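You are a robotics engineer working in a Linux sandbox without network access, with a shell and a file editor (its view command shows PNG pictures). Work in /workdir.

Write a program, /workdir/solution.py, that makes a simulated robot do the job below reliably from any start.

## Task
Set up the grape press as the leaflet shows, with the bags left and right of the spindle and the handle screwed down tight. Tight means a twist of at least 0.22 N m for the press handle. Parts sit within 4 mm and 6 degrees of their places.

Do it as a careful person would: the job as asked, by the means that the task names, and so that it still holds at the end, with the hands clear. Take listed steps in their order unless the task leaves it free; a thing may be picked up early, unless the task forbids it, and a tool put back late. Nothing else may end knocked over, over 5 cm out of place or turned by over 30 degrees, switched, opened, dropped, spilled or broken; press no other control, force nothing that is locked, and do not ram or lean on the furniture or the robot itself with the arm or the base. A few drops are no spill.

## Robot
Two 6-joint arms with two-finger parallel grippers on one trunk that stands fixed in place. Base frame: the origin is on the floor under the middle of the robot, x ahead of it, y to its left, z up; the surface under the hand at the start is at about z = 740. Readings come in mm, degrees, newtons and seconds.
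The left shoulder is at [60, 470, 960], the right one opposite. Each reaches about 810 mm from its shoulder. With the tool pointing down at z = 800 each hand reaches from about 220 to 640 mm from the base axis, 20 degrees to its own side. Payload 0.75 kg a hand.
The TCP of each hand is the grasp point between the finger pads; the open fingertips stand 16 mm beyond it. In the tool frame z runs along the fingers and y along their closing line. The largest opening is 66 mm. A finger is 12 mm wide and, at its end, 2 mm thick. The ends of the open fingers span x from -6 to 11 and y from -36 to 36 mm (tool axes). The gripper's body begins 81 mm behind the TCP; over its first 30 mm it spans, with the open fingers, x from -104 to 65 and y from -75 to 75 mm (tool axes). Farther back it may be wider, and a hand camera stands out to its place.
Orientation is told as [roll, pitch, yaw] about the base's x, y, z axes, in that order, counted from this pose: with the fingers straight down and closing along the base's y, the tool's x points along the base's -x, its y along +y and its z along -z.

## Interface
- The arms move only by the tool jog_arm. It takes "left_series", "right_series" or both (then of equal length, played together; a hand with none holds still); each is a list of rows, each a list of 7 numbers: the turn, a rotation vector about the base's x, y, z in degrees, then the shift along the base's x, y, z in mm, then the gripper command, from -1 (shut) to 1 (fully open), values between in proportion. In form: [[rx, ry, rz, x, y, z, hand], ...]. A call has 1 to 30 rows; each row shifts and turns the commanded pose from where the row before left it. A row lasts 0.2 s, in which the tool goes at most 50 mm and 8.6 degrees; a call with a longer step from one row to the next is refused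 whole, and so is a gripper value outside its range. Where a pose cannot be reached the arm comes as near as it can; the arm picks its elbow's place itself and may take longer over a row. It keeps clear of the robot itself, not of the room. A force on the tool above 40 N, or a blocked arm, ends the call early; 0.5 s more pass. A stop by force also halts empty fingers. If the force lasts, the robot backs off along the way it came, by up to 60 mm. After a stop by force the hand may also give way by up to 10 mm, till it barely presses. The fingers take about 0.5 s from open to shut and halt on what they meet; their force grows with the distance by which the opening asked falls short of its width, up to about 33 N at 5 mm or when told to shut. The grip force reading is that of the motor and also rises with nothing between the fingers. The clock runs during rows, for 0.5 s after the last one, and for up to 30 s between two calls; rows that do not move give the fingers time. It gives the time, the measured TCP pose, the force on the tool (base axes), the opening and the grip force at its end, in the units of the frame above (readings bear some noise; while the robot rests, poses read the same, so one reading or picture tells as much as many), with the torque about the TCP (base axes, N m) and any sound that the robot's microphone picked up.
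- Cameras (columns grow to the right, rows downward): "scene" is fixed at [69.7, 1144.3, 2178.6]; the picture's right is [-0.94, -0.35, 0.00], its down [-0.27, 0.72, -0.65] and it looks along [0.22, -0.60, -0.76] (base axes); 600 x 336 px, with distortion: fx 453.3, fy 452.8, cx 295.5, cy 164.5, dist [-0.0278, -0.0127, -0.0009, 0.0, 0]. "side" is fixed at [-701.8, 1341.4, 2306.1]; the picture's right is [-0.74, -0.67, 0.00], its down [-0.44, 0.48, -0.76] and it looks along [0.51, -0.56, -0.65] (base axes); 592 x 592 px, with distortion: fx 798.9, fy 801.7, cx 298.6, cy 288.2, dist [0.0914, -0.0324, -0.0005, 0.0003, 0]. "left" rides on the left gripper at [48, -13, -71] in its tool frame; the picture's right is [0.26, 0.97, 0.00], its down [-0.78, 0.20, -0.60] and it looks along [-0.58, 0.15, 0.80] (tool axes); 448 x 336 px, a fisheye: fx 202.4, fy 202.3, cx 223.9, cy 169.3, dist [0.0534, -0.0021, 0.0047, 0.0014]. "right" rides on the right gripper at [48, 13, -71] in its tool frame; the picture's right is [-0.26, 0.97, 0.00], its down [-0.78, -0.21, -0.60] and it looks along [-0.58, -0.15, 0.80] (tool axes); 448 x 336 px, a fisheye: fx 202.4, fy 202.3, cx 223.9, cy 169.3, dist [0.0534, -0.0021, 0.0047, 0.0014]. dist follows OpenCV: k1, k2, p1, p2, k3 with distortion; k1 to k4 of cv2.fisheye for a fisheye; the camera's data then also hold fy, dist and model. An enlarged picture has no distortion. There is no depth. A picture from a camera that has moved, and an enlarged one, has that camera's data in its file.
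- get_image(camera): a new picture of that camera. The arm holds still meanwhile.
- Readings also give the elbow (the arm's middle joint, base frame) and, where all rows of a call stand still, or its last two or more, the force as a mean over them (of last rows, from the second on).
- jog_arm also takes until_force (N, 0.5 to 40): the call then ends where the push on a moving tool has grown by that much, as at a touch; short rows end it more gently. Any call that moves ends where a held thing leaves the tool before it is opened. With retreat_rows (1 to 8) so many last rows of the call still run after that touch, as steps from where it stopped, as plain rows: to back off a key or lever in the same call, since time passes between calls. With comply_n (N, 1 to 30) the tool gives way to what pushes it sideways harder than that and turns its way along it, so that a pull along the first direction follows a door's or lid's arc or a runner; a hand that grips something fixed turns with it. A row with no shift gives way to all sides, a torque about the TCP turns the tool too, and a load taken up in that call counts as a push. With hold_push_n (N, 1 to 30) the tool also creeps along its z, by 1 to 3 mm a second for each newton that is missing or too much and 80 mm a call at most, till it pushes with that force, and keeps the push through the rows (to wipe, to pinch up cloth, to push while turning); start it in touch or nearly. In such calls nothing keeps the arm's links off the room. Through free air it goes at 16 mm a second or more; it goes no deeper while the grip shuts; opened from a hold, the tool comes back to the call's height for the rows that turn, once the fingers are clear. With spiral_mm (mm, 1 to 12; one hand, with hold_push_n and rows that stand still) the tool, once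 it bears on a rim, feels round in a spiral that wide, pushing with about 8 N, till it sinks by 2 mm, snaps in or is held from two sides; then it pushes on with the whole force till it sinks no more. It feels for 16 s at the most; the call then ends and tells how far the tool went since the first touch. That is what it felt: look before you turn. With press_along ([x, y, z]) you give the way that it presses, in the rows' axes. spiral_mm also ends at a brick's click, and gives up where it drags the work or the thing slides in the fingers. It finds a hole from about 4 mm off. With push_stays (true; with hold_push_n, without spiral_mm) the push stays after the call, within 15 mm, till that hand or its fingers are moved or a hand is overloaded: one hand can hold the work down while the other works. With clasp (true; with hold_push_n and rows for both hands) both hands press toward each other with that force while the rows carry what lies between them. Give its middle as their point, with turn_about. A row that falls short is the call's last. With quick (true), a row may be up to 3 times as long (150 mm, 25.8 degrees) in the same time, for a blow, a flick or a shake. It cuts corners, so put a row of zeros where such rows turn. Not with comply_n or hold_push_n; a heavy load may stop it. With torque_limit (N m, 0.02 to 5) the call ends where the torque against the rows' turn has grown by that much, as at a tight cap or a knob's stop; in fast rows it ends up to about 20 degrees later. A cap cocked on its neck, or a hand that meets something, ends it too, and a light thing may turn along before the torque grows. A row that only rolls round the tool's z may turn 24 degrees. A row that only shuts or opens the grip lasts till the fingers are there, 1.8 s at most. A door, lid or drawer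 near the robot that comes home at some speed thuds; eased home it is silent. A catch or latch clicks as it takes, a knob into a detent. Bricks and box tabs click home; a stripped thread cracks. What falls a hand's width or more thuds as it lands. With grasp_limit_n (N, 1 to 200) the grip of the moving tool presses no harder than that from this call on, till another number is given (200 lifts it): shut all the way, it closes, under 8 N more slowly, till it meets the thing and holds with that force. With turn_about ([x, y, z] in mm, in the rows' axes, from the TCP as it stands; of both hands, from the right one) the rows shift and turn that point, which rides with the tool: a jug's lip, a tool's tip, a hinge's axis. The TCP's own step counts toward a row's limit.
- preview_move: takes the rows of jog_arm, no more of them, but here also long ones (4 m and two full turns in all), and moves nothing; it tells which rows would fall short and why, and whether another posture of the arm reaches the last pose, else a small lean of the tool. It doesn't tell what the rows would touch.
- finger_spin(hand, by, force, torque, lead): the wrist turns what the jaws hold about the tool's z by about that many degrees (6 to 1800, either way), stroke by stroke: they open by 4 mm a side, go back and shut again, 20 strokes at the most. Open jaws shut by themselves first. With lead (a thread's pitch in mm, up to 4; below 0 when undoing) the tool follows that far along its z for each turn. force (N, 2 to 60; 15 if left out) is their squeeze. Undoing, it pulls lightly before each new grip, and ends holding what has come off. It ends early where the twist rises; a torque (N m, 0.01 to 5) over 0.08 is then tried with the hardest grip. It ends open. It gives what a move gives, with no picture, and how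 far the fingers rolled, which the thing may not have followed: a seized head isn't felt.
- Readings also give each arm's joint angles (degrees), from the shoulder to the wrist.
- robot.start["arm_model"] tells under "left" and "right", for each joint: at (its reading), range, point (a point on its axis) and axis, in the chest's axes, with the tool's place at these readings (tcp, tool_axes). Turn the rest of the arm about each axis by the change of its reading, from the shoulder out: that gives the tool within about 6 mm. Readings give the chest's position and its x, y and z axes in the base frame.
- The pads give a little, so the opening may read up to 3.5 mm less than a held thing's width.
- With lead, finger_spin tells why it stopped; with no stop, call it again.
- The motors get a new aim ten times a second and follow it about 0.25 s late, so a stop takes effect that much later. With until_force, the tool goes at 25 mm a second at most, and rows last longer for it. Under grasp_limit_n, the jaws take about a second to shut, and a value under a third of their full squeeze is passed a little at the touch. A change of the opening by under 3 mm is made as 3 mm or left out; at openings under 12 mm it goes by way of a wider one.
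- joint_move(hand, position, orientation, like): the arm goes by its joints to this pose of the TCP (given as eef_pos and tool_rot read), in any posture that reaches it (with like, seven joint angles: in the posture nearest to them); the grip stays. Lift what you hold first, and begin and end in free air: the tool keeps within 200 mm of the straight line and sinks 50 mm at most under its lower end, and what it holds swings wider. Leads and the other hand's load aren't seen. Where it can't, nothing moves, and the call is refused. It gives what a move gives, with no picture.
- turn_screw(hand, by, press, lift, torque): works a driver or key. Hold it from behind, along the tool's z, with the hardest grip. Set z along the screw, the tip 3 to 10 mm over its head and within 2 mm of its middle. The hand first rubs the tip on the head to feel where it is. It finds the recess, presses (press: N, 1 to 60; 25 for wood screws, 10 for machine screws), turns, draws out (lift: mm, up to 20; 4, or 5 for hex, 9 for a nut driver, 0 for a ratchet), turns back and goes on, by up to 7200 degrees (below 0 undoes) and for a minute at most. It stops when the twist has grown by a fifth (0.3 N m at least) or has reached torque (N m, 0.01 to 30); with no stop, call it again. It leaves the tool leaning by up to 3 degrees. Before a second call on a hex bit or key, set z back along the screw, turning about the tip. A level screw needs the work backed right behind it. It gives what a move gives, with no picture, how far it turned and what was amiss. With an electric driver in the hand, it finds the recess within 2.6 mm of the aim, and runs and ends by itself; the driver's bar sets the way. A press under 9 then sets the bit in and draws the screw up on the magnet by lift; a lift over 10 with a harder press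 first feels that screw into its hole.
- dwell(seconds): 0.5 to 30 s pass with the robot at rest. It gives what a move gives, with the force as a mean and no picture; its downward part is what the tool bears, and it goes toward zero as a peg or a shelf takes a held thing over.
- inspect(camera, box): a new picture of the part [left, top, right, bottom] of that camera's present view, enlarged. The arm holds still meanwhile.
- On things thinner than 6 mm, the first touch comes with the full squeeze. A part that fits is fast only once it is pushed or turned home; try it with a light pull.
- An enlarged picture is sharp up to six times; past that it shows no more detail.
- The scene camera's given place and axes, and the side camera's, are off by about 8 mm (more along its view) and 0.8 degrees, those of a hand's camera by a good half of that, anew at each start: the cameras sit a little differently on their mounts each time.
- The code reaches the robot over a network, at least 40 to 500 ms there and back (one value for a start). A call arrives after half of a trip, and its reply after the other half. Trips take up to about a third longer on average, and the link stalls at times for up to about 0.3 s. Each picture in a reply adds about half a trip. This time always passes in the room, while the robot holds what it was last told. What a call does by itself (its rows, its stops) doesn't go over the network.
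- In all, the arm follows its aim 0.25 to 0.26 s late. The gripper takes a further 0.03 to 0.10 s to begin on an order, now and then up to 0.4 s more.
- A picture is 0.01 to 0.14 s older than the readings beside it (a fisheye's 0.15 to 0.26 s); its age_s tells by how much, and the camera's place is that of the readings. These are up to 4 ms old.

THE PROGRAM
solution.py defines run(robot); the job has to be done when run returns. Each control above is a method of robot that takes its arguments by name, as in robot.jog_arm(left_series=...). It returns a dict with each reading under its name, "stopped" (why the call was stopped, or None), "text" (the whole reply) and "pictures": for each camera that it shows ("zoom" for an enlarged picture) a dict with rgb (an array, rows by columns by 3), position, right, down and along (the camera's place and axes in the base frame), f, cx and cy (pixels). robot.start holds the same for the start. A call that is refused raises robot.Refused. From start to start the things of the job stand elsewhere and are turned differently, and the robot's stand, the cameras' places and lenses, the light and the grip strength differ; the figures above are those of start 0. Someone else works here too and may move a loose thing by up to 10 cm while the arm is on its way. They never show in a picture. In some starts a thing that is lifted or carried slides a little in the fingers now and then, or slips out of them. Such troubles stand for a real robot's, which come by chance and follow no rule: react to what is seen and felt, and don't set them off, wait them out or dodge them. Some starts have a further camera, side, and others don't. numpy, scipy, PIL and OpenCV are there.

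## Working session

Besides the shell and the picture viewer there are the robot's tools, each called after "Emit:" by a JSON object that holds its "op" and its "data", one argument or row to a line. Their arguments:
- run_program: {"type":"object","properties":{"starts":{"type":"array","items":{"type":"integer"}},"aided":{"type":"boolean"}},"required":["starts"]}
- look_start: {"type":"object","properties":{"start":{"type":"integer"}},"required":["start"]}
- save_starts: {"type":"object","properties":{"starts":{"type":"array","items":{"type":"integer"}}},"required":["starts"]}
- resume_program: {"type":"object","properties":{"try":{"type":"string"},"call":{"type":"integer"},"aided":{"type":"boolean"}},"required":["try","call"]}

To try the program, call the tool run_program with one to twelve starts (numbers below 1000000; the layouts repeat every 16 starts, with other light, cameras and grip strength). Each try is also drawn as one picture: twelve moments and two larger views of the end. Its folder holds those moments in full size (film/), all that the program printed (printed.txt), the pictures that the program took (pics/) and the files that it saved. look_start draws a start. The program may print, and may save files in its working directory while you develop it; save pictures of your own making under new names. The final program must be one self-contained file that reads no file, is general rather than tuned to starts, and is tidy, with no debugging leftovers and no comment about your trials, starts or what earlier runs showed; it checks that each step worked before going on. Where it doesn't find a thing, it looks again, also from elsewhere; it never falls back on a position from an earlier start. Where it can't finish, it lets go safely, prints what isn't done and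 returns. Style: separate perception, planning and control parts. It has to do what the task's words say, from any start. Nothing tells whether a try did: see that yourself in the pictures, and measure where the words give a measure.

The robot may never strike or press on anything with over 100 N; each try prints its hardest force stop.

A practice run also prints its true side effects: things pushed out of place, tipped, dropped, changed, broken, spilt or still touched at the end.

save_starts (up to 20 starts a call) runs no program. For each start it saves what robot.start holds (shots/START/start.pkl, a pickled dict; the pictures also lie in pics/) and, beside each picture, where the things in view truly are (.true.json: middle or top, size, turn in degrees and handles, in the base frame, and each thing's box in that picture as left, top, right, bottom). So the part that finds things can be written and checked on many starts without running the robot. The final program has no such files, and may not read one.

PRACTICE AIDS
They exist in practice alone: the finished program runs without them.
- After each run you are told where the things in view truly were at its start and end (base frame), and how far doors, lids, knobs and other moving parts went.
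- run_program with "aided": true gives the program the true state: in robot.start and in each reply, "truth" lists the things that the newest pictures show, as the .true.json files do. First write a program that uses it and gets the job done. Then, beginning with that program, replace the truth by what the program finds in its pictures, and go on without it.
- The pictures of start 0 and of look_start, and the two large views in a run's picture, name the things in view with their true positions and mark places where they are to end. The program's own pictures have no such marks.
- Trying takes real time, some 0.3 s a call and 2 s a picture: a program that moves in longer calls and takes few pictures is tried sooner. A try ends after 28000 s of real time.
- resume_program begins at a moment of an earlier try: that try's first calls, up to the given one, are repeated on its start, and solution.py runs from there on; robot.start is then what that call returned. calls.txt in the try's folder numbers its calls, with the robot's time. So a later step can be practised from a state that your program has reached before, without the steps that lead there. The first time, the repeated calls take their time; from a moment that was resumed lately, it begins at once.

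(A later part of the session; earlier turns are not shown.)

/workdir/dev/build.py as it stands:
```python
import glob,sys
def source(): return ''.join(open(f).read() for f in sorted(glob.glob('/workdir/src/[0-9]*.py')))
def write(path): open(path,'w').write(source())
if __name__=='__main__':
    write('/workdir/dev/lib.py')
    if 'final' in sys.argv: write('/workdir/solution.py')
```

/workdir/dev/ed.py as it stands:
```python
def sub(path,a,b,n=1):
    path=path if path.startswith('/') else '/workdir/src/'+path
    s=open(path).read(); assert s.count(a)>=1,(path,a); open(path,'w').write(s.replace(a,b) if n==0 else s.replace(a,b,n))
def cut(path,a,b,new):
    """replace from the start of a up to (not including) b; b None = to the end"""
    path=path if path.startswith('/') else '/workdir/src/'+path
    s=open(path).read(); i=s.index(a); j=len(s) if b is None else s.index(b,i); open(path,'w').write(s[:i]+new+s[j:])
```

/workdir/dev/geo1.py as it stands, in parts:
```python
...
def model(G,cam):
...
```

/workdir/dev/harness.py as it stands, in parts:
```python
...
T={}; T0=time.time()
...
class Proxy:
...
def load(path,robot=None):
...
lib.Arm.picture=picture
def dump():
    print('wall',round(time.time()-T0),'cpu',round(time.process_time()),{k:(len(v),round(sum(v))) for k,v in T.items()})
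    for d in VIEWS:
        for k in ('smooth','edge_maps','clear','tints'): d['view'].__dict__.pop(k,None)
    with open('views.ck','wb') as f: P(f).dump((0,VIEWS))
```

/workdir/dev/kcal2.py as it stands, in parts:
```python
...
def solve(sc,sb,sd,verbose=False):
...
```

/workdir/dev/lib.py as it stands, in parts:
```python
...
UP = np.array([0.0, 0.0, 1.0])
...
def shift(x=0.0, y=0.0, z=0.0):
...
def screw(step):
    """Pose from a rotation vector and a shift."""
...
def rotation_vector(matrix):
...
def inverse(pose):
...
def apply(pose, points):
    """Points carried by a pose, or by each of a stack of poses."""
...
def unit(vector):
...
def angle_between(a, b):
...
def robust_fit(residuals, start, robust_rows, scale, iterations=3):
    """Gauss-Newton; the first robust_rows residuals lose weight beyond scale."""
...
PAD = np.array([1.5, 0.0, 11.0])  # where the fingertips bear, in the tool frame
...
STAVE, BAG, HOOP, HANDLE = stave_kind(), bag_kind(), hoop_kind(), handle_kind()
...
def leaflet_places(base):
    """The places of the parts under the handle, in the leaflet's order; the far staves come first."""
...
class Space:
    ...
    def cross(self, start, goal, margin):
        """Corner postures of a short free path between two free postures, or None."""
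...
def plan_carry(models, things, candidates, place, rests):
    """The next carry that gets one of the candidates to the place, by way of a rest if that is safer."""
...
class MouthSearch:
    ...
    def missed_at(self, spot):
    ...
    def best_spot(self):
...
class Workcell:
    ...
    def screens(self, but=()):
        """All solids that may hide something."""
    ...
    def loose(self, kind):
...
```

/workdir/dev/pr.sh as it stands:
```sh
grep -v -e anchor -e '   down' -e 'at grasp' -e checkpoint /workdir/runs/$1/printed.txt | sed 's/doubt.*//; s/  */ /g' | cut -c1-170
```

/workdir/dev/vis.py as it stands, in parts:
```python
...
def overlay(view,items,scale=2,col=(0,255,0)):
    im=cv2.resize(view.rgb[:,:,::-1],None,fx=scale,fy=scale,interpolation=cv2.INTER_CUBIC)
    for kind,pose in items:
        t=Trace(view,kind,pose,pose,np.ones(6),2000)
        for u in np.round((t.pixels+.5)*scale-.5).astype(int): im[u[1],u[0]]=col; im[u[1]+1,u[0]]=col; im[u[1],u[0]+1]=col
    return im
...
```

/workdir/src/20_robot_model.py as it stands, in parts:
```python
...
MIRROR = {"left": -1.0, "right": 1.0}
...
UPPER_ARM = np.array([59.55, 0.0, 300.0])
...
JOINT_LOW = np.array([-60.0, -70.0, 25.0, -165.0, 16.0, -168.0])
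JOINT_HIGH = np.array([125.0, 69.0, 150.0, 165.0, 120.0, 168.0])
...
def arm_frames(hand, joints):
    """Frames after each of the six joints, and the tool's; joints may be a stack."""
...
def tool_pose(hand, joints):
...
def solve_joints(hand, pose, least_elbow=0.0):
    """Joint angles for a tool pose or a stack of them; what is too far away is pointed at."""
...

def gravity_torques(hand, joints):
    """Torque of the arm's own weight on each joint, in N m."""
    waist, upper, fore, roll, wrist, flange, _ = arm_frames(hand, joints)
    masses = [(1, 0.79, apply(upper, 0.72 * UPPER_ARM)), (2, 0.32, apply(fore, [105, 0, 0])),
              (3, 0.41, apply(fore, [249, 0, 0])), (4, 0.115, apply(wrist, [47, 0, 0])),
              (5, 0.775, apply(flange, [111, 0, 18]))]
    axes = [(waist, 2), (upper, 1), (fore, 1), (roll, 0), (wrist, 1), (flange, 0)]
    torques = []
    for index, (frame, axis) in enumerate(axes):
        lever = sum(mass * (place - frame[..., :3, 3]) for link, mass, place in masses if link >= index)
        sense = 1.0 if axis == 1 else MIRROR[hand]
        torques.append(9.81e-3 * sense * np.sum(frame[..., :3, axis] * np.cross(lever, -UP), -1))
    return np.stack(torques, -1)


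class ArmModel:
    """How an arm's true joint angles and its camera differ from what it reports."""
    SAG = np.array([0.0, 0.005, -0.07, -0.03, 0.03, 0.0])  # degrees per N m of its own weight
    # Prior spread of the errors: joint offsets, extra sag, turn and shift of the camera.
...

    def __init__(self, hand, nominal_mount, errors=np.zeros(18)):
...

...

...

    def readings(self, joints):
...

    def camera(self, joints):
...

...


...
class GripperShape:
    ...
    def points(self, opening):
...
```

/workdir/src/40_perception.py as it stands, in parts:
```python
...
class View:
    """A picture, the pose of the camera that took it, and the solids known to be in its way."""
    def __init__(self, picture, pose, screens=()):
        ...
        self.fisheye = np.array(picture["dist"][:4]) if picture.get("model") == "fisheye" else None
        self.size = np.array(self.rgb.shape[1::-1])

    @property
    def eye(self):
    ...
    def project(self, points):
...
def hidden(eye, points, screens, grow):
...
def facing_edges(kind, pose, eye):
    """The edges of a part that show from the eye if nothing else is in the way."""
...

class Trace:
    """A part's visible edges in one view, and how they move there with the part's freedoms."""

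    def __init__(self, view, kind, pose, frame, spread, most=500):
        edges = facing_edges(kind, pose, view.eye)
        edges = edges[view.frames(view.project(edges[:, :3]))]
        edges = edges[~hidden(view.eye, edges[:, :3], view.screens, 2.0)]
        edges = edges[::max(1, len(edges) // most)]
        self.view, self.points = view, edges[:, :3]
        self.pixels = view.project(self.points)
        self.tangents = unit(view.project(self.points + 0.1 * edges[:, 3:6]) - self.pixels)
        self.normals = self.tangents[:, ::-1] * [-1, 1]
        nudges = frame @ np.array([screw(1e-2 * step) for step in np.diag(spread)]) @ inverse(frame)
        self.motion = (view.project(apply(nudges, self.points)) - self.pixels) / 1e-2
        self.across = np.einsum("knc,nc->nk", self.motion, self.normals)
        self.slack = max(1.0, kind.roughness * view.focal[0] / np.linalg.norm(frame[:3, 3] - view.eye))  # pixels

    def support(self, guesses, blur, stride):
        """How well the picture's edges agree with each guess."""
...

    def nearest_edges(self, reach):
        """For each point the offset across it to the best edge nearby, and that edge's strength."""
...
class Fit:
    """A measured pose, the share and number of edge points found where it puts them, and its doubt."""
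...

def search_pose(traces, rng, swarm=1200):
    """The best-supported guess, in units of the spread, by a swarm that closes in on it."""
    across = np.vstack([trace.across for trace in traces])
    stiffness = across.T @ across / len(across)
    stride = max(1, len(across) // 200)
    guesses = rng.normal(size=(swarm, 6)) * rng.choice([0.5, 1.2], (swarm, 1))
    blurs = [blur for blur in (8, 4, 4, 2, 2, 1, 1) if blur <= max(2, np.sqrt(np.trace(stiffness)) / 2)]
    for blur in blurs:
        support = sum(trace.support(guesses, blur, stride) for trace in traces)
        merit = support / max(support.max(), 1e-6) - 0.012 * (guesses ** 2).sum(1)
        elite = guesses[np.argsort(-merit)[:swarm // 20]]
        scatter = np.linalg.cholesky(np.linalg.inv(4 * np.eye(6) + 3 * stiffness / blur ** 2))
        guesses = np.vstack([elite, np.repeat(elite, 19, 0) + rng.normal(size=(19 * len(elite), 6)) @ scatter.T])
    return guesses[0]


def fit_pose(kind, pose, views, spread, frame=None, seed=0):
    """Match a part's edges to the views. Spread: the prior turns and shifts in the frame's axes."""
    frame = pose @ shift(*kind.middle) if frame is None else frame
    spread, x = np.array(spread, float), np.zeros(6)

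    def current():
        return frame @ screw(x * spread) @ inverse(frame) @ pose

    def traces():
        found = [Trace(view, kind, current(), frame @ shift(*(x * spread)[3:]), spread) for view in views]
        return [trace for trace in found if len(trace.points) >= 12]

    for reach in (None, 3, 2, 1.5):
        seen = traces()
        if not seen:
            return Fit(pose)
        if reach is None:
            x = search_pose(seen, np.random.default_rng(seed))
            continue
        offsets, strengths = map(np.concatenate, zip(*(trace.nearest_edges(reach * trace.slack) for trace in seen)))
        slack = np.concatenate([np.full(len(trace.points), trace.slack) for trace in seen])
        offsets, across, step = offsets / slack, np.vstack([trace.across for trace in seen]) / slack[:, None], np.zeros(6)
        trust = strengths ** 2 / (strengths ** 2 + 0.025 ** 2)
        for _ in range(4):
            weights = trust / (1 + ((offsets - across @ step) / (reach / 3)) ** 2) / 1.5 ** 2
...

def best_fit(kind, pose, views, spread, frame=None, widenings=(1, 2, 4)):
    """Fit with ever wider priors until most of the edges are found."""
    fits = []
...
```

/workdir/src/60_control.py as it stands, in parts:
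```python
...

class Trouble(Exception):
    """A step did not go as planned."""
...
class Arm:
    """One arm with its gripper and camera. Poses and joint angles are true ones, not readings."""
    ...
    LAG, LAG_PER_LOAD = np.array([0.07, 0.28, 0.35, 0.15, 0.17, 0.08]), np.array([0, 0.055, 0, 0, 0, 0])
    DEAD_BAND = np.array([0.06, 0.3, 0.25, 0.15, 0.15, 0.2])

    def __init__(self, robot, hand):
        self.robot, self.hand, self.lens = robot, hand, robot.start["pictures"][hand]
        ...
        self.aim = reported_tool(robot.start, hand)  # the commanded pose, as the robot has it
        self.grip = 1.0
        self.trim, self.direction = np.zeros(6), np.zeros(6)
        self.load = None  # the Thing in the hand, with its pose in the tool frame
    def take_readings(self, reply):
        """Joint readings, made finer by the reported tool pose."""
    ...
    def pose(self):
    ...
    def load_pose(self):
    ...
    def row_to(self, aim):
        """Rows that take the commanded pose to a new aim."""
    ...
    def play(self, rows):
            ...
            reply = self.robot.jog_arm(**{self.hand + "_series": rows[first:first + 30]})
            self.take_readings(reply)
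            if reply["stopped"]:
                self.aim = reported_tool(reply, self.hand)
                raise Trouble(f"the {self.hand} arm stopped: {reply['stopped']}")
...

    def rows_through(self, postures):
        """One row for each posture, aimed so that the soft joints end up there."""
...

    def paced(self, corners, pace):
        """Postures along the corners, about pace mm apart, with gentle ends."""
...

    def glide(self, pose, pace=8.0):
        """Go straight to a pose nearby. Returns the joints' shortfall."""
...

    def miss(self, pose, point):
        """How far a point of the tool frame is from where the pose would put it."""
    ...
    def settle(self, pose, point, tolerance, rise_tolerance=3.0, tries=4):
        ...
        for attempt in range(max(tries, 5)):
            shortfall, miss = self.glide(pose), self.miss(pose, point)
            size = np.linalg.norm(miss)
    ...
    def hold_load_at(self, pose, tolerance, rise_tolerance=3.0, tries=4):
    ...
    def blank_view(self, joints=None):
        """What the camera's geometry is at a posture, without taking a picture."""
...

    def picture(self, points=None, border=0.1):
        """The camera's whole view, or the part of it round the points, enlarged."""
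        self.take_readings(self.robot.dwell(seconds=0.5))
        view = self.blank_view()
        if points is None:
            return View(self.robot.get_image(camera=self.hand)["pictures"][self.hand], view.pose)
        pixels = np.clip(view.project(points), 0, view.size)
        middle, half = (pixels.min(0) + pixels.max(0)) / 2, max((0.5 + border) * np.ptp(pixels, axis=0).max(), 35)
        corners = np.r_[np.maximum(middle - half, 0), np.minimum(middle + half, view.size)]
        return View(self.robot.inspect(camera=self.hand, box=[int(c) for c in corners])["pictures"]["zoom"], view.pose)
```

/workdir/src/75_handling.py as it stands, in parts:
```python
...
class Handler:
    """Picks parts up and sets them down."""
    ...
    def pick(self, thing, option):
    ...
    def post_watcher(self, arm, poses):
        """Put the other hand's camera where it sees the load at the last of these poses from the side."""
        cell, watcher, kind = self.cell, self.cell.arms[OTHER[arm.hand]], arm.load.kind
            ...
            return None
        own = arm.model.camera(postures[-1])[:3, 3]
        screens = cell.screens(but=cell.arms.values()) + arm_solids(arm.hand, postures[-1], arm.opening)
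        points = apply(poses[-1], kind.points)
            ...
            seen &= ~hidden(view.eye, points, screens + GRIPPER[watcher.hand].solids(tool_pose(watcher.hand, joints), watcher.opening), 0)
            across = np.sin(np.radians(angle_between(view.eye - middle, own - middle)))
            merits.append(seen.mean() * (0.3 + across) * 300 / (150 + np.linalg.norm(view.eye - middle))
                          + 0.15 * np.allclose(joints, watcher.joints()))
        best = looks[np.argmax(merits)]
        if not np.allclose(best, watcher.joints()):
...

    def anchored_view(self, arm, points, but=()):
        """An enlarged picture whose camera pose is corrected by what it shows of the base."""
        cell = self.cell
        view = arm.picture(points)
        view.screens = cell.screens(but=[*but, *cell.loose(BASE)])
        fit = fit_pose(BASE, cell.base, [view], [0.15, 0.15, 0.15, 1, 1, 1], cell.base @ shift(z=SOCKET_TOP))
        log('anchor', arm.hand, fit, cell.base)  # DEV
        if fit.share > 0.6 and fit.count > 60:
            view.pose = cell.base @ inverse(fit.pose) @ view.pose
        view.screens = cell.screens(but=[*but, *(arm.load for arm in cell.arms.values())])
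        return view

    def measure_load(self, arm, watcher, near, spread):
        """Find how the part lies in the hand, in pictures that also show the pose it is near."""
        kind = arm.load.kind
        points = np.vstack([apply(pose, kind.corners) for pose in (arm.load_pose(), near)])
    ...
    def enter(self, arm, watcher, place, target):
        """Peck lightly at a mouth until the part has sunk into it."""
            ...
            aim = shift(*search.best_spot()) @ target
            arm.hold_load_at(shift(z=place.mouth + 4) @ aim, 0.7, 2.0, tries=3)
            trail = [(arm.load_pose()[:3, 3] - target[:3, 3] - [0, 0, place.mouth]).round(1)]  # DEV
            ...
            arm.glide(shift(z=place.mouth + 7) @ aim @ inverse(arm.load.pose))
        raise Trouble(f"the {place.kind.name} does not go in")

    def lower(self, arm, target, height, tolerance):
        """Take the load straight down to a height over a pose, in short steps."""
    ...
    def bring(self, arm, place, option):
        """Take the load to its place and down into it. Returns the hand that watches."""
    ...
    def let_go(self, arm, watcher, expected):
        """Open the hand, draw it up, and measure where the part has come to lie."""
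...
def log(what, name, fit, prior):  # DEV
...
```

View /workdir/view/a.png

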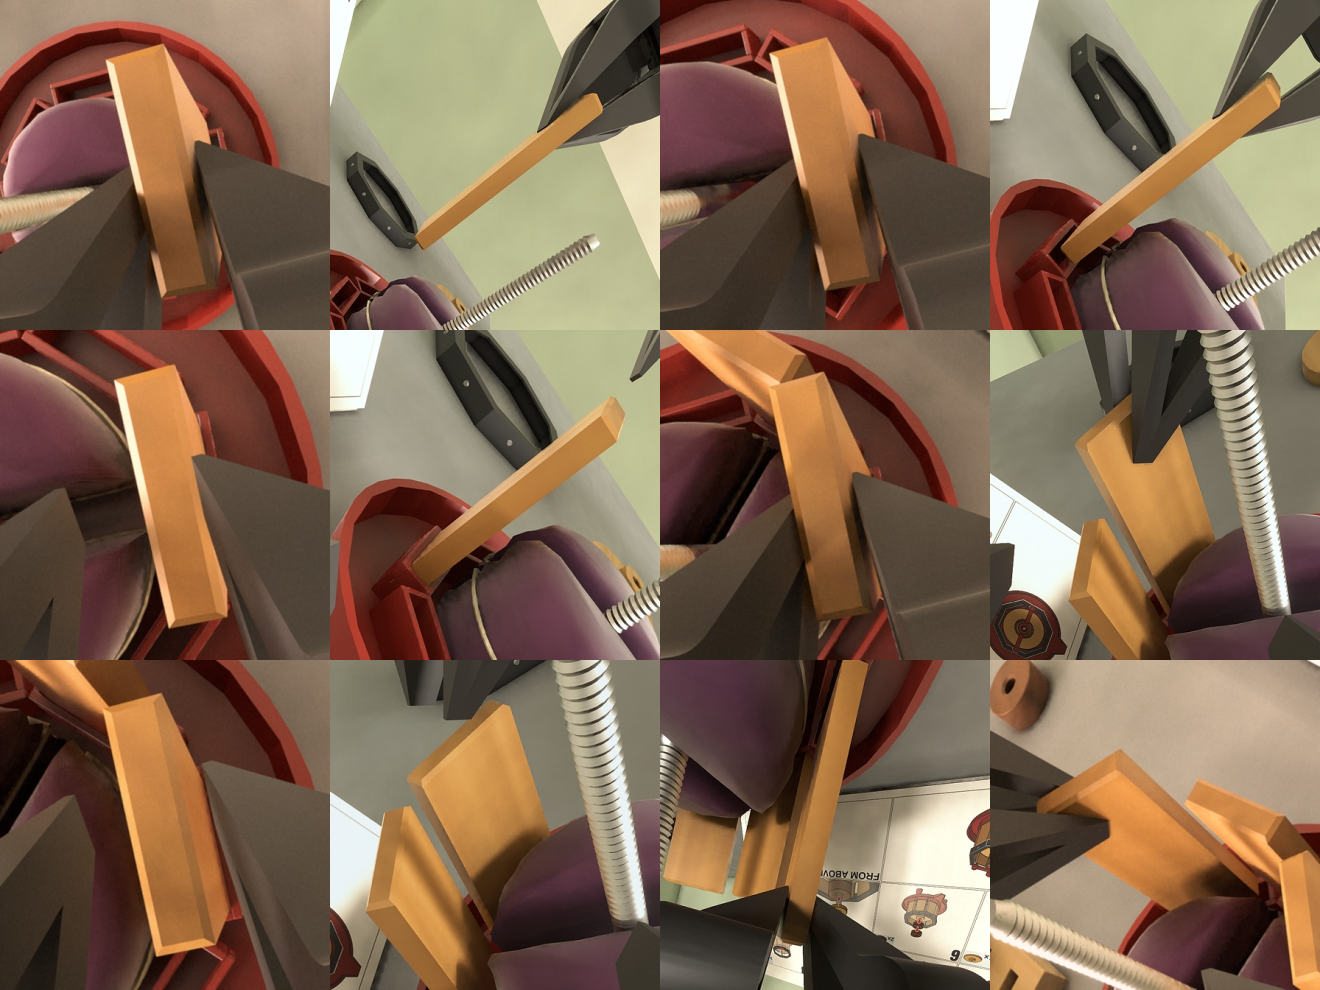

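```bash
cd /workdir; cat > /tmp/e.py <<'EOF'
import sys; sys.path.insert(0,'/workdir/dev')
from ed import *
# --- perception: per-view doubt
sub('40_perception.py','''        self.size = np.array(self.rgb.shape[1::-1])
''','''        self.size = np.array(self.rgb.shape[1::-1])
        self.doubt = None  # how far the camera may be from its pose along each axis, where that matters
''')
cut('40_perception.py','class Trace:','    def support(','''class Trace:
    """A part's visible edges in one view, and how they move there with each of the nudges."""

    def __init__(self, view, kind, pose, nudges, most=500):
        edges = facing_edges(kind, pose, view.eye)
        edges = edges[view.frames(view.project(edges[:, :3]))]
        edges = edges[~hidden(view.eye, edges[:, :3], view.screens, 2.0)]
        edges = edges[::max(1, len(edges) // most)]
        self.view, self.points = view, edges[:, :3]
        self.pixels = view.project(self.points)
        self.tangents = unit(view.project(self.points + 0.1 * edges[:, 3:6]) - self.pixels)
        self.normals = self.tangents[:, ::-1] * [-1, 1]
        self.motion = (view.project(apply(nudges, self.points)) - self.pixels) / NUDGE
        self.across = np.einsum("knc,nc->nk", self.motion, self.normals)
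        self.slack = max(1.0, kind.roughness * view.focal[0] / np.linalg.norm(apply(pose, kind.middle) - view.eye))  # pixels

''')
sub('40_perception.py','class Trace:','NUDGE = 0.01  # of the prior spread, for derivatives\n\n\nclass Trace:')
cut('40_perception.py','def search_pose(','def best_fit(','''def search_pose(traces, rng, swarm=1200):
    """The best-supported guess, in units of the spread, by a swarm that closes in on it."""
    across = np.vstack([trace.across for trace in traces])
    stiffness, size = across.T @ across / len(across), across.shape[1]
    stride = max(1, len(across) // 200)
    guesses = rng.normal(size=(swarm, size)) * rng.choice([0.5, 1.2], (swarm, 1))
    blurs = [blur for blur in (8, 4, 4, 2, 2, 1, 1) if blur <= max(2, np.sqrt(np.trace(stiffness)) / 2)]
    for blur in blurs:
        support = sum(trace.support(guesses, blur, stride) for trace in traces)
        merit = support / max(support.max(), 1e-6) - 0.012 * (guesses ** 2).sum(1)
        elite = guesses[np.argsort(-merit)[:swarm // 20]]
        scatter = np.linalg.cholesky(np.linalg.inv(4 * np.eye(size) + 3 * stiffness / blur ** 2))
        guesses = np.vstack([elite, np.repeat(elite, 19, 0) + rng.normal(size=(19 * len(elite), size)) @ scatter.T])
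    return guesses[0]


def fit_pose(kind, pose, views, spread, frame=None, seed=0):
    """Match a part's edges to the views. Spread: the prior turns and shifts in the frame's axes."""
    frame = pose @ shift(*kind.middle) if frame is None else frame
    spread, doubted = np.array(spread, float), [view for view in views if view.doubt is not None]
    x = np.zeros(6 + 3 * len(doubted))

    def seen_from(view, x):
        """The part's pose as one view has it: each doubted view has a shift of its own."""
        moved = frame @ screw(x[:6] * spread) @ inverse(frame) @ pose
        return shift(*x[6:].reshape(-1, 3)[doubted.index(view)] * view.doubt) @ moved if view in doubted else moved

    def trace_in(view):
        now = seen_from(view, x)
        return Trace(view, kind, now, np.array([seen_from(view, x + step) for step in NUDGE * np.eye(len(x))]) @ inverse(now))

    for reach in (None, 3, 2, 1.5):
        traces = [trace for trace in map(trace_in, views) if len(trace.points) >= 12]
        if not traces:
            return Fit(pose)
        if reach is None:
            x = search_pose(traces, np.random.default_rng(seed))
            continue
        offsets, strengths = map(np.concatenate, zip(*(trace.nearest_edges(reach * trace.slack) for trace in traces)))
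        slack = np.concatenate([np.full(len(trace.points), trace.slack) for trace in traces])
        offsets, across = offsets / slack, np.vstack([trace.across for trace in traces]) / slack[:, None]
        trust, step = strengths ** 2 / (strengths ** 2 + 0.025 ** 2), np.zeros(len(x))
        for _ in range(4):
            weights = trust / (1 + ((offsets - across @ step) / (reach / 3)) ** 2) / 1.5 ** 2
            information = across.T @ (across * weights[:, None]) + np.eye(len(x))
            step = np.linalg.solve(information, across.T @ (weights * offsets) - x)
        x = x + step
    good = (np.abs(offsets - across @ step) < 1.0) & (strengths > 0.015)
    return Fit(seen_from(None, x), good.mean(), good.sum(), np.sqrt(np.diag(np.linalg.inv(information)))[:6] * spread)


''')
sub('/workdir/dev/vis.py','Trace(view,kind,pose,pose,np.ones(6),2000)','Trace(view,kind,pose,np.eye(4)[None],2000)')
# --- robot model: push torques
cut('20_robot_model.py','def gravity_torques(','class ArmModel:','''def downward_torques(hand, frames, forces):
    """Torque on each joint, in N m, of downward forces given as (last joint that bears it, newtons, place)."""
    torques = []
    for index, (frame, axis) in enumerate(zip(frames, (2, 1, 1, 0, 1, 0))):
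        lever = sum(force * (place - frame[..., :3, 3]) for link, force, place in forces if link >= index)
        sense = 1.0 if axis == 1 else MIRROR[hand]
        torques.append(1e-3 * sense * np.sum(frame[..., :3, axis] * np.cross(lever, -UP), -1))
    return np.stack(torques, -1)


def gravity_torques(hand, joints):
    frames = arm_frames(hand, joints)
    _, upper, fore, _, wrist, flange, _ = frames
    return downward_torques(hand, frames, [
        (1, 7.75, apply(upper, 0.72 * UPPER_ARM)), (2, 3.14, apply(fore, [105, 0, 0])), (3, 4.02, apply(fore, [249, 0, 0])),
        (4, 1.13, apply(wrist, [47, 0, 0])), (5, 7.6, apply(flange, [111, 0, 18]))])


''')
# --- control
cut('60_control.py','    def rows_through(','    def paced(','''    def rows_through(self, postures, extra=0.0, still_shoulder=False):
        """One row for each posture, aimed so that the soft joints end up there."""
        rows, last = [], self.joints()
        shoulder = solve_joints(self.hand, self.aim)[1]
        for joints in postures:
            moving = np.abs(joints - last) > self.DEAD_BAND
            self.direction = np.where(moving, np.sign(joints - last), self.direction)
            last = np.where(moving, joints, last)
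            torques = gravity_torques(self.hand, joints)
            ahead = self.direction * (self.LAG + self.LAG_PER_LOAD * np.abs(torques))
            aim = self.model.readings(joints) + ahead - self.DROOP - self.DROOP_PER_LOAD * torques + self.trim + extra
            aim[1:3] = shoulder if still_shoulder else min(aim[1], JOINT_HIGH[1] + 0.9), max(aim[2], 15.0)
            rows += self.row_to(tool_pose(self.hand, aim))
        return rows

''')
cut('60_control.py','    def glide(','    def miss(','''    def without_shoulder(self, pose, point):
        """A posture that takes a point of the tool to its aim by the less sticky joints alone, or None."""
        def residuals(others):
            tool = tool_pose(self.hand, np.insert(others, 1, now[1]))
            return np.r_[(apply(tool, point) - apply(pose, point)) / 0.25, rotation_vector(tool @ inverse(pose))]

        now, exact = self.joints(), solve_joints(self.hand, pose)
        others = robust_fit(residuals, np.delete(exact, 1), 0, 1, iterations=2)
        good = abs(exact[1] - now[1]) < 1.2 and np.linalg.norm(residuals(others)) < 0.8 and others[1] > JOINT_LOW[2] - 4
        return np.insert(others, 1, now[1]) if good else None

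    def glide(self, pose, point=PAD, pace=8.0, push=0.0):
        """Go straight to a pose nearby, pressing the point down with so many newtons. Returns the joints' shortfall."""
        start = self.pose()
        step = np.r_[rotation_vector(pose @ inverse(start)), pose[:3, 3] - start[:3, 3]]
        count = int(max(np.linalg.norm(step[3:]), 4 * np.linalg.norm(step[:3])) / pace) + 1
        poses = [shift(*start[:3, 3]) @ screw(step * (i + 1) / count) @ shift(*-start[:3, 3]) @ start for i in range(count)]
        postures = list(solve_joints(self.hand, np.array(poses), JOINT_LOW[2] - 4))
        fine = self.without_shoulder(pose, point)
        if fine is not None:
            postures = list(np.linspace(self.joints(), fine, count + 1)[1:])
        pressing = downward_torques(self.hand, arm_frames(self.hand, postures[-1]), [(5, push, apply(pose, point))])
        self.play(self.rows_through(postures + postures[-1:], self.GIVE * pressing, fine is not None))
        LOG.append(dict(hand=self.hand, fine=fine is not None, want=postures[-1], got=self.joints(), start=solve_joints(self.hand, start), readings=self.readings, aim=solve_joints(self.hand, self.aim), trim=self.trim.copy(), direction=self.direction.copy(), push=push, n=self.robot.n, miss=self.miss(pose, point), step=step, load=self.load and self.load.kind.name))  # DEV
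        return (postures[-1] - self.joints()) * [1, fine is None, 1, 1, 1, 1]

''')
sub('60_control.py','class Trouble(Exception):','LOG = []  # DEV\nclass Trouble(Exception):')
sub('60_control.py','    DEAD_BAND = np.array([0.06, 0.3, 0.25, 0.15, 0.15, 0.2])\n','    DEAD_BAND = np.array([0.06, 0.3, 0.25, 0.15, 0.15, 0.2])\n    GIVE = 0.19  # degrees per N m\n')
sub('60_control.py','shortfall, miss = self.glide(pose), self.miss(pose, point)','shortfall, miss = self.glide(pose, point), self.miss(pose, point)')
cut('60_control.py','    def picture(',None,'''    def picture(self, points=None, border=0.1):
        """The camera's whole view, or the part of it round the points, enlarged."""
        if not self.steady:
            self.take_readings(self.robot.dwell(seconds=0.5))
            self.steady = True
        view = self.blank_view()
        if points is None:
            reply, name = self.robot.get_image(camera=self.hand), self.hand
        else:
            pixels = np.clip(view.project(points), 0, view.size)
            middle, half = (pixels.min(0) + pixels.max(0)) / 2, max((0.5 + border) * np.ptp(pixels, axis=0).max(), 35)
            corners = np.r_[np.maximum(middle - half, 0), np.minimum(middle + half, view.size)]
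            reply, name = self.robot.inspect(camera=self.hand, box=[int(c) for c in corners]), "zoom"
        self.take_readings(reply)
        return View(reply["pictures"][name], self.blank_view().pose)
''')
sub('60_control.py','''            self.take_readings(reply)
            if reply["stopped"]:''','''            self.take_readings(reply)
            self.steady = False
            if reply["stopped"]:''')
sub('60_control.py','''        self.grip = 1.0
''','''        self.grip, self.steady = 1.0, False
''')
sub('/workdir/dev/harness.py',"def dump():\n","lib.Arm.steady=False\ndef dump():\n    pickle.dump(lib.LOG,open('glides.pk','wb'))\n")
# --- handling
cut('75_handling.py','    def anchored_view(','    def measure_load(','''    def anchored_view(self, arm, points, but=()):
        """An enlarged picture whose camera pose is corrected by what that camera sees of the base."""
        cell = self.cell
        whole = arm.picture(apply(cell.base, BASE.corners), border=0.02)
        view = arm.picture(points)
        whole.screens = view.screens = cell.screens(but=cell.loose(BASE))
        fit = fit_pose(BASE, cell.base, [whole, view], [0.15, 0.15, 0.15, 1.2, 1.2, 1.2], shift(*points.mean(0)))
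        log('anchor', arm.hand, fit, cell.base)  # DEV
        view.doubt = np.full(3, 1.2)
        if fit.share > 0.5 and fit.count > 25:
            view.pose, view.doubt = cell.base @ inverse(fit.pose) @ view.pose, np.hypot(1.5 * fit.doubt[3:], 0.25)
        view.screens = cell.screens(but=[*but, *(arm.load for arm in cell.arms.values())])
        return view

''')
cut('75_handling.py','            across = np.sin(','        best = looks','''            sight = view.eye - middle
            across = np.sin(np.radians(angle_between(sight, own - middle))) * abs(unit(sight) @ closing)
            merits.append(np.sqrt(seen.mean()) * (0.15 + across) * 400 / (250 + np.linalg.norm(sight))
                          + 0.08 * np.allclose(joints, watcher.joints()))
''')
sub('75_handling.py',"        own = arm.model.camera(postures[-1])[:3, 3]\n","        own, closing = arm.model.camera(postures[-1])[:3, 3], tool_pose(arm.hand, postures[-1])[:3, 1]\n")
sub('75_handling.py','''"""Put the other hand's camera where it sees the load at the last of these poses from the side."""''','''"""Put the other hand's camera where it sees how the load, at the last of these poses, swivels in the fingers."""''')
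cut('75_handling.py','            arm.hold_load_at(shift(z=place.mouth + 4)','        raise Trouble(f"the {place.kind.name} does not go in")','''            arm.hold_load_at(shift(z=place.mouth + 3.5) @ aim, 0.7, 2.0, tries=3)
            trail = [(arm.load_pose()[:3, 3] - target[:3, 3] - [0, 0, place.mouth]).round(1)]  # DEV
            for depth, push in ((1, 0), (2, 3), (2, 6)):
                arm.glide(shift(z=place.mouth - depth) @ aim @ inverse(arm.load.pose), arm.load.pose[:3, 3], push=push)
                foot = arm.load_pose()[:3, 3] - target[:3, 3]
                trail.append((foot - [0, 0, place.mouth]).round(1))  # DEV
                if foot[2] < place.mouth - 3.5:
                    print('   peck IN ', search.best_spot(), *trail)  # DEV
                    return shift(*foot[:2]) @ target
            print('   peck out', search.best_spot(), *trail)  # DEV
            search.missed_at(foot[:2])
            arm.glide(shift(z=place.mouth + 4) @ aim @ inverse(arm.load.pose), arm.load.pose[:3, 3])
''')
EOF
python3 /tmp/e.py; python3 dev/build.py; cat > solution.py <<'EOF'
import sys,time
sys.path.insert(0, '/workdir/dev')
from exp import *
def run(robot):
    robot=H.Proxy(robot); t0=time.time()
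    try:
        c=H.load('019_start9/done1',robot); h=Handler(c)
        places=leaflet_places(c.base); place=places[2]
        cr=plan_carry(c.models,c.things,c.loose(STAVE),place,lambda:[]); arm=c.arms[cr.pick.hand]
        h.pick(cr.thing,cr.pick); w=h.bring(arm,place,cr.drop_off); T=cr.drop_off.part_pose
        for k in range(9):
            arm.glide(shift(z=30)@T@inverse(arm.load.pose)); h.lower(arm,T,27,1.5)
            aim=h.enter(arm,w,place,T)
        h.lower(arm,aim,1,3); t=h.let_go(arm,w,T)
    except Exception: traceback.print_exc(file=sys.stdout)
    finally: H.dump()
EOF
cat > /tmp/t.py <<'EOF'
import sys; sys.path.insert(0,'/workdir/dev')
from exp import *
c=H.load('021_start9/done2'); V=H.load('021_start9/views')
vs=[V[i]['view'] for i in (6,7)]
for d in (None,np.full(3,.5),np.full(3,1.2)):
    for v in vs: v.doubt=d
    t=time.time(); f=best_fit(STAVE,c.things[-1].pose,vs,[.7,.7,1.5,1.5,1.5,1.5]); log('x','s',f,c.things[-1].pose); print(time.time()-t)
a=c.arms['right']; print(a.without_shoulder(shift(z=5)@a.pose(),PAD)-a.joints(), gravity_torques('right',a.joints()))
EOF
python3 /tmp/t.py
```

```text
   x s share 0.73 n 259 d [ 0.6  3.  -0.1] [ 0.5  0.2 -0.3] doubt [0.2 0.1 0.1 0.  0.2 0.1]
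0.32050418853759766
   x s share 0.93 n 328 d [ 0.7  0.9 -0.5] [ 0.4  0.1 -0.1] doubt [0.2 0.1 0.1 0.3 0.5 0.4]
0.06483125686645508
   x s share 0.93 n 327 d [ 0.5  0.5 -0.4] [ 0.4  0.1 -0.1] doubt [0.2 0.1 0.1 0.7 0.9 0.8]
0.06603527069091797
[-0.00607125  0.         -0.97270474 -0.11803095  1.00498935  0.45347731] [ 0.          9.54166259  4.03675153 -0.28287579  0.08344144 -0.00115745]
```

Emit:
{"op": "resume_program", "data": {
  "try": "019_start9",
  "call": 222,
  "aided": true
}}

```text
start 9: the program ran to its end; ended at 386 s after 5 calls; force stops 0; side effects: none; picture: runs/022_start9/film.png
truly, at the start (base frame, mm): oak stave middle [338.0, 201.0, 803.0], turned -91.0 degrees; oak stave middle [337.0, 157.0, 803.0], turned -91.0 degrees; oak stave middle [335.0, 113.0, 803.0], turned -91.0 degrees; oak stave middle [334.0, 69.0, 803.0], turned -91.0 degrees; oak stave middle [418.0, 199.0, 803.0], turned -91.0 degrees; oak stave middle [417.0, 155.0, 803.0], turned -91.0 degrees; oak stave middle [415.0, 111.0, 803.0], turned -91.0 degrees; oak stave middle [414.0, 67.0, 803.0], turned -91.0 degrees; iron hoop middle [612.0, -571.0, 751.0], turned -156.0 degrees; grape bag middle [433.0, -377.0, 775.0], turned 127.0 degrees; grape bag middle [545.0, -377.0, 775.0], turned -16.0 degrees; pressing board middle [406.0, -519.0, 755.0], turned -78.0 degrees; spacer block middle [625.0, 249.0, 752.0], turned 61.0 degrees; spacer block middle [400.0, 281.0, 752.0], turned -90.0 degrees; thrust washer middle [559.0, 107.0, 744.0], turned -54.0 degrees; press handle middle [311.0, -102.0, 753.0], turned 99.0 degrees
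truly, at the end (base frame, mm): oak stave middle [338.0, 201.0, 803.0], turned -91.0 degrees; oak stave middle [337.0, 157.0, 803.0], turned -91.0 degrees; oak stave middle [335.0, 113.0, 803.0], turned -91.0 degrees; oak stave middle [334.0, 69.0, 803.0], turned -91.0 degrees; oak stave middle [418.0, 199.0, 803.0], turned -91.0 degrees; oak stave middle [417.0, 155.0, 803.0], turned -91.0 degrees; oak stave middle [415.0, 111.0, 803.0], turned -91.0 degrees; oak stave middle [414.0, 67.0, 803.0], turned -91.0 degrees; iron hoop middle [612.0, -571.0, 751.0], turned -156.0 degrees; grape bag middle [510.0, -181.0, 815.0], turned -89.0 degrees; grape bag middle [511.0, -120.0, 815.0], turned 90.0 degrees; pressing board middle [406.0, -519.0, 755.0], turned -78.0 degrees; spacer block middle [625.0, 249.0, 752.0], turned 61.0 degrees; spacer block middle [400.0, 281.0, 752.0], turned -90.0 degrees; thrust washer middle [559.0, 107.0, 744.0], turned -54.0 degrees; press handle middle [311.0, -102.0, 753.0], turned 99.0 degrees
Traceback (most recent call last):
  File "solution.py", line 10, in run
    h.pick(cr.thing,cr.pick); w=h.bring(arm,place,cr.drop_off); T=cr.drop_off.part_pose
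    ~~~~~~^^^^^^^^^^^^^^^^^^
  File "/workdir/dev/lib.py", line 1507, in pick
    self.close_up(arm, thing, [0.4, 0.4, 3, 4, 4, 1.5])
    ~~~~~~~~~~~~~^^^^^^^^^^^^^^^^^^^^^^^^^^^^^^^^^^^^^^
  File "/workdir/dev/lib.py", line 1488, in close_up
    view = arm.picture(apply(thing.pose, thing.kind.corners), border=0.2)
  File "/workdir/dev/harness.py", line 33, in picture
    v=_pic(s,*a,**k); VIEWS.append(dict(n=s.robot.n,hand=s.hand,readings=s.readings.copy(),opening=s.opening,view=v)); return v
  File "/workdir/dev/lib.py", line 1317, in picture
    self.take_readings(reply)
    ~~~~~~~~~~~~~~~~~~^^^^^^^
  File "/workdir/dev/lib.py", line 1163, in take_readings
    coarse, back = np.delete(reply[self.hand + "_joint angles"], 2), inverse(reported_tool(reply, self.hand))
                             ~~~~~^^^^^^^^^^^^^^^^^^^^^^^^^^^^^
KeyError: 'right_joint angles'
wall 17 cpu 2 {'jog_arm': (3, 13), 'dwell': (1, 1), 'inspect': (1, 1)}
```

```bash
cd /workdir; sh dev/pr.sh 022_start9
```

```text
Traceback (most recent call last):
 File "solution.py", line 10, in run
 h.pick(cr.thing,cr.pick); w=h.bring(arm,place,cr.drop_off); T=cr.drop_off.part_pose
 ~~~~~~^^^^^^^^^^^^^^^^^^
 File "/workdir/dev/lib.py", line 1507, in pick
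 self.close_up(arm, thing, [0.4, 0.4, 3, 4, 4, 1.5])
 ~~~~~~~~~~~~~^^^^^^^^^^^^^^^^^^^^^^^^^^^^^^^^^^^^^^
 File "/workdir/dev/lib.py", line 1488, in close_up
 view = arm.picture(apply(thing.pose, thing.kind.corners), border=0.2)
 File "/workdir/dev/harness.py", line 33, in picture
 v=_pic(s,*a,**k); VIEWS.append(dict(n=s.robot.n,hand=s.hand,readings=s.readings.copy(),opening=s.opening,view=v)); return v
 File "/workdir/dev/lib.py", line 1317, in picture
 self.take_readings(reply)
 ~~~~~~~~~~~~~~~~~~^^^^^^^
 File "/workdir/dev/lib.py", line 1163, in take_readings
 coarse, back = np.delete(reply[self.hand + "_joint angles"], 2), inverse(reported_tool(reply, self.hand))
 ~~~~~^^^^^^^^^^^^^^^^^^^^^^^^^^^^^
KeyError: 'right_joint angles'
wall 17 cpu 2 {'jog_arm': (3, 13), 'dwell': (1, 1), 'inspect': (1, 1)}
```

```bash
cd /workdir; cat > /tmp/e.py <<'EOF'
import sys; sys.path.insert(0,'/workdir/dev')
from ed import *
cut('60_control.py','    def picture(',None,'''    def picture(self, points=None, border=0.1, wait=True):
        """The camera's whole view, or the part of it round the points, enlarged."""
        if wait:
            self.take_readings(self.robot.dwell(seconds=0.5))
        view = self.blank_view()
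        if points is None:
            return View(self.robot.get_image(camera=self.hand)["pictures"][self.hand], view.pose)
        pixels = np.clip(view.project(points), 0, view.size)
        middle, half = (pixels.min(0) + pixels.max(0)) / 2, max((0.5 + border) * np.ptp(pixels, axis=0).max(), 35)
        corners = np.r_[np.maximum(middle - half, 0), np.minimum(middle + half, view.size)]
        return View(self.robot.inspect(camera=self.hand, box=[int(c) for c in corners])["pictures"]["zoom"], view.pose)
''')
sub('60_control.py','            self.steady = False\n','')
sub('60_control.py','self.grip, self.steady = 1.0, False','self.grip = 1.0')
sub('75_handling.py','        view = arm.picture(points)\n        whole','        view = arm.picture(points, wait=False)\n        whole')
EOF
python3 /tmp/e.py; python3 dev/build.py
```

```text
(no output)
```

Emit:
{"op": "resume_program", "data": {
  "try": "019_start9",
  "call": 222,
  "aided": true
}}

```text
start 9: the program ran to its end; ended at 569 s after 185 calls; force stops 0; side effects: none; picture: runs/023_start9/film.png
truly, at the start (base frame, mm): oak stave middle [338.0, 201.0, 803.0], turned -91.0 degrees; oak stave middle [337.0, 157.0, 803.0], turned -91.0 degrees; oak stave middle [335.0, 113.0, 803.0], turned -91.0 degrees; oak stave middle [334.0, 69.0, 803.0], turned -91.0 degrees; oak stave middle [418.0, 199.0, 803.0], turned -91.0 degrees; oak stave middle [417.0, 155.0, 803.0], turned -91.0 degrees; oak stave middle [415.0, 111.0, 803.0], turned -91.0 degrees; oak stave middle [414.0, 67.0, 803.0], turned -91.0 degrees; iron hoop middle [612.0, -571.0, 751.0], turned -156.0 degrees; grape bag middle [433.0, -377.0, 775.0], turned 127.0 degrees; grape bag middle [545.0, -377.0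, 775.0], turned -16.0 degrees; pressing board middle [406.0, -519.0, 755.0], turned -78.0 degrees; spacer block middle [625.0, 249.0, 752.0], turned 61.0 degrees; spacer block middle [400.0, 281.0, 752.0], turned -90.0 degrees; thrust washer middle [559.0, 107.0, 744.0], turned -54.0 degrees; press handle middle [311.0, -102.0, 753.0], turned 99.0 degrees
truly, at the end (base frame, mm): oak stave middle [338.0, 201.0, 803.0], turned -91.0 degrees; oak stave middle [337.0, 157.0, 803.0], turned -91.0 degrees; oak stave middle [335.0, 113.0, 803.0], turned -91.0 degrees; oak stave middle [577.0, -150.0, 837.0], turned 0.0 degrees; oak stave middle [418.0, 199.0, 803.0], turned -91.0 degrees; oak stave middle [417.0, 155.0, 803.0], turned -91.0 degrees; oak stave middle [415.0, 111.0, 803.0], turned -91.0 degrees; oak stave middle [414.0, 67.0, 803.0], turned -91.0 degrees; iron hoop middle [612.0, -571.0, 751.0], turned -156.0 degrees; grape bag middle [510.0, -181.0, 815.0], turned -89.0 degrees; grape bag middle [511.0, -120.0, 815.0], turned 90.0 degrees; pressing board middle [406.0, -519.0, 755.0], turned -78.0 degrees; spacer block middle [625.0, 249.0, 752.0], turned 61.0 degrees; spacer block middle [400.0, 281.0, 752.0], turned -90.0 degrees; thrust washer middle [559.0, 107.0, 744.0], turned -54.0 degrees; press handle middle [311.0, -102.0, 753.0], turned 99.0 degrees
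] [-0.  -0.2 -3.2] [-1.5 -1.2 -3.7]
   down 27 [-0.8 -0.3 26.6]
   anchor right share 0.84 n 201 d [ 1.3  0.8 -0.4] [-0. -0. -0.] doubt [0.1 0.1 0.1 0.2 0.2 0.5]
   anchor left share 0.80 n 318 d [ 0.2 -1.3  0.6] [ 0.  -0.1  0.1] doubt [0.1 0.1 0.1 0.2 0.2 0.1]
   held stave share 0.94 n 230 d [0.2 0.8 0.5] [ 0.6 -0.2 -0.1] doubt [0.1 0.2 0.3 0.3 0.3 0.3]
   peck IN  [0. 0.] [-0.7  0.   3.9] [-0.9 -0.6 -0.9] [-0.1 -0.6 -2.3] [-0.1 -0.8 -4.2]
   down 27 [ 0.2  0.2 28.6]
   anchor right share 0.89 n 216 d [ 1.1  0.6 -0.2] [-0. -0. -0.] doubt [0.1 0.1 0.1 0.2 0.2 0.5]
   anchor left share 0.81 n 321 d [ 0.5 -1.4  0.8] [ 0.  -0.1  0.1] doubt [0.1 0.1 0.1 0.2 0.2 0.1]
   held stave share 0.93 n 231 d [ 0.   0.2 -0.4] [0.1 0.  0.1] doubt [0.1 0.2 0.3 0.3 0.3 0.3]
   peck IN  [0. 0.] [-0.3 -0.4  3.5] [-0.  -0.3 -4.3]
   down 27 [ 0.4 -0.6 24.8]
   anchor right share 0.85 n 209 d [ 1.3  0.7 -0.3] [-0.1 -0.  -0. ] doubt [0.1 0.1 0.1 0.2 0.2 0.5]
   anchor left share 0.76 n 300 d [ 0.4 -1.4  0.9] [ 0.1 -0.1  0.1] doubt [0.1 0.1 0.1 0.2 0.2 0.1]
   held stave share 0.94 n 225 d [-0.3 -0.2  0.1] [-0.1  0.2  0. ] doubt [0.1 0.2 0.3 0.3 0.3 0.3]
   peck IN  [0. 0.] [-0.9 -0.3  2.6] [-0.  -0.1  0. ] [ 0.1 -0.4 -1.7] [-0.1 -0.8 -5.1]
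   down 27 [-0.5 -1.1 27.5]
   anchor right share 0.85 n 200 d [ 1.1  0.5 -0.4] [-0. -0. -0.] doubt [0.1 0.1 0.1 0.2 0.2 0.5]
   anchor left share 0.82 n 326 d [ 0.4 -1.3  0.9] [ 0.1 -0.1  0.1] doubt [0.1 0.1 0.1 0.2 0.1 0.1]
   held stave share 0.94 n 236 d [0.1 0.7 0.4] [0.2 0.1 0. ] doubt [0.1 0.2 0.3 0.3 0.3 0.3]
   peck out [0. 0.] [-0.8  0.8  5.3] [1.  2.2 0.3] [ 0.2  0.6 -3.2] [-0.1  0.6 -2.1]
   peck IN  [ 0.   -0.25] [ 0.2 -0.4  2.2] [ 0.1 -0.7  0.6] [-0.3 -0.2 -4.5]
   down 27 [-1.2  0.3 26.2]
   anchor right share 0.89 n 224 d [ 1.   0.7 -0.5] [-0.1 -0.  -0. ] doubt [0.1 0.1 0.1 0.2 0.2 0.5]
   anchor left share 0.81 n 327 d [ 0.4 -1.4  0.9] [ 0.  -0.1  0.1] doubt [0.1 0.1 0.1 0.2 0.1 0.1]
   held stave share 0.95 n 231 d [ 0.1 -0.3 -0.6] [-0.1 -0.1 -0.1] doubt [0.1 0.2 0.3 0.3 0.3 0.3]
   peck IN  [0. 0.] [0.6 0.2 3.4] [-0.   0.6 -4. ]
   down 1 [1.1 0.3 4. ]
   anchor right share 0.87 n 233 d [ 1.   0.7 -0.5] [-0. -0. -0.] doubt [0.1 0.1 0.1 0.2 0.2 0.5]
   anchor left share 0.84 n 332 d [ 0.5 -1.4  0.8] [ 0.1 -0.1  0.1] doubt [0.1 0.1 0.1 0.2 0.2 0.1]
   placed stave share 0.97 n 313 d [ 0.4 -0.4 -0.5] [-0.   0.1 -0.1] doubt [0.2 0.1 0.1 0.3 0.3 0.3]
wall 305 cpu 9 {'jog_arm': (109, 201), 'dwell': (26, 36), 'inspect': (50, 59)}
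```

```bash
cd /workdir; sh dev/pr.sh 023_start9
```

```text
 close stave share 0.98 n 191 d [ 1.9 3.1 -1.1] [-0.1 0.1 -0.1] 
 far 0 [-1.5 4.9 6.5] [-0.24 0.61 -0.03 0.05 0.83 -0.32] [-1. 1. -1. -1. -1. 1.] [ 0.07 0.21 0.04 -0.13 0.38 0.06]
 close stave share 0.93 n 182 d [-0.1 -0.4 0. ] [-0.1 0. 0. ] 
 shut 8.9 33.1 for 10 [ 0.5 0.1 -1.2]
 held stave share 0.97 n 337 d [-0.7 -0.8 0.8] [0.3 0.4 0.2] 
 held stave share 0.94 n 232 d [ 0.1 0.4 -0.3] [-0.1 -0. -0.1] 
 peck IN [0. 0.] [-0.9 -0.2 1.1] [0.7 0.1 1.4] [-0. -0.8 -1.9] [-0.6 -0.7 -4.6]
 let go at [ 0.2 -0.1 -0.2]
 held stave share 0.93 n 227 d [0.8 0.6 0.1] [ 0.3 -0.6 -0. ] 
 peck IN [0. 0.] [ 0.5 -0.7 3. ] [ 0.5 -1.1 -0.5] [ 0.3 -0.5 -2.6] [ 0.1 -0.3 -3.8]
 held stave share 0.94 n 227 d [ 0. 0.2 -0. ] [ 0.2 -0.1 -0. ] 
 peck out [0. 0.] [-0.7 0.2 2.4] [ 0.5 -0. -1.4] [-0.2 -0.7 -3.1] [-0.2 -0.7 -3.2]
 peck IN [0. 0.25] [-0.3 0.4 4.8] [-0. -0. -2.2] [ 0.6 0.3 -2.5] [-1.1 -1.1 -4.2]
 held stave share 0.93 n 228 d [ 0.1 0.2 -0.8] [ 0.2 -0.1 -0. ] 
 peck IN [0. 0.] [ 0.4 -0.3 5.2] [-0.2 -0.2 -1. ] [ 0.2 -0.3 -3.9]
 held stave share 0.93 n 225 d [-0.5 0.4 0.1] [0.1 0.3 0. ] 
 peck IN [0. 0.] [0.8 0.5 3.5] [0.3 0.1 0.9] [-0. -0.2 -3.2] [-1.5 -1.2 -3.7]
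 held stave share 0.94 n 230 d [0.2 0.8 0.5] [ 0.6 -0.2 -0.1] 
 peck IN [0. 0.] [-0.7 0. 3.9] [-0.9 -0.6 -0.9] [-0.1 -0.6 -2.3] [-0.1 -0.8 -4.2]
 held stave share 0.93 n 231 d [ 0. 0.2 -0.4] [0.1 0. 0.1] 
 peck IN [0. 0.] [-0.3 -0.4 3.5] [-0. -0.3 -4.3]
 held stave share 0.94 n 225 d [-0.3 -0.2 0.1] [-0.1 0.2 0. ] 
 peck IN [0. 0.] [-0.9 -0.3 2.6] [-0. -0.1 0. ] [ 0.1 -0.4 -1.7] [-0.1 -0.8 -5.1]
 held stave share 0.94 n 236 d [0.1 0.7 0.4] [0.2 0.1 0. ] 
 peck out [0. 0.] [-0.8 0.8 5.3] [1. 2.2 0.3] [ 0.2 0.6 -3.2] [-0.1 0.6 -2.1]
 peck IN [ 0. -0.25] [ 0.2 -0.4 2.2] [ 0.1 -0.7 0.6] [-0.3 -0.2 -4.5]
 held stave share 0.95 n 231 d [ 0.1 -0.3 -0.6] [-0.1 -0.1 -0.1] 
 peck IN [0. 0.] [0.6 0.2 3.4] [-0. 0.6 -4. ]
 placed stave share 0.97 n 313 d [ 0.4 -0.4 -0.5] [-0. 0.1 -0.1] 
wall 305 cpu 9 {'jog_arm': (109, 201), 'dwell': (26, 36), 'inspect': (50, 59)}
```

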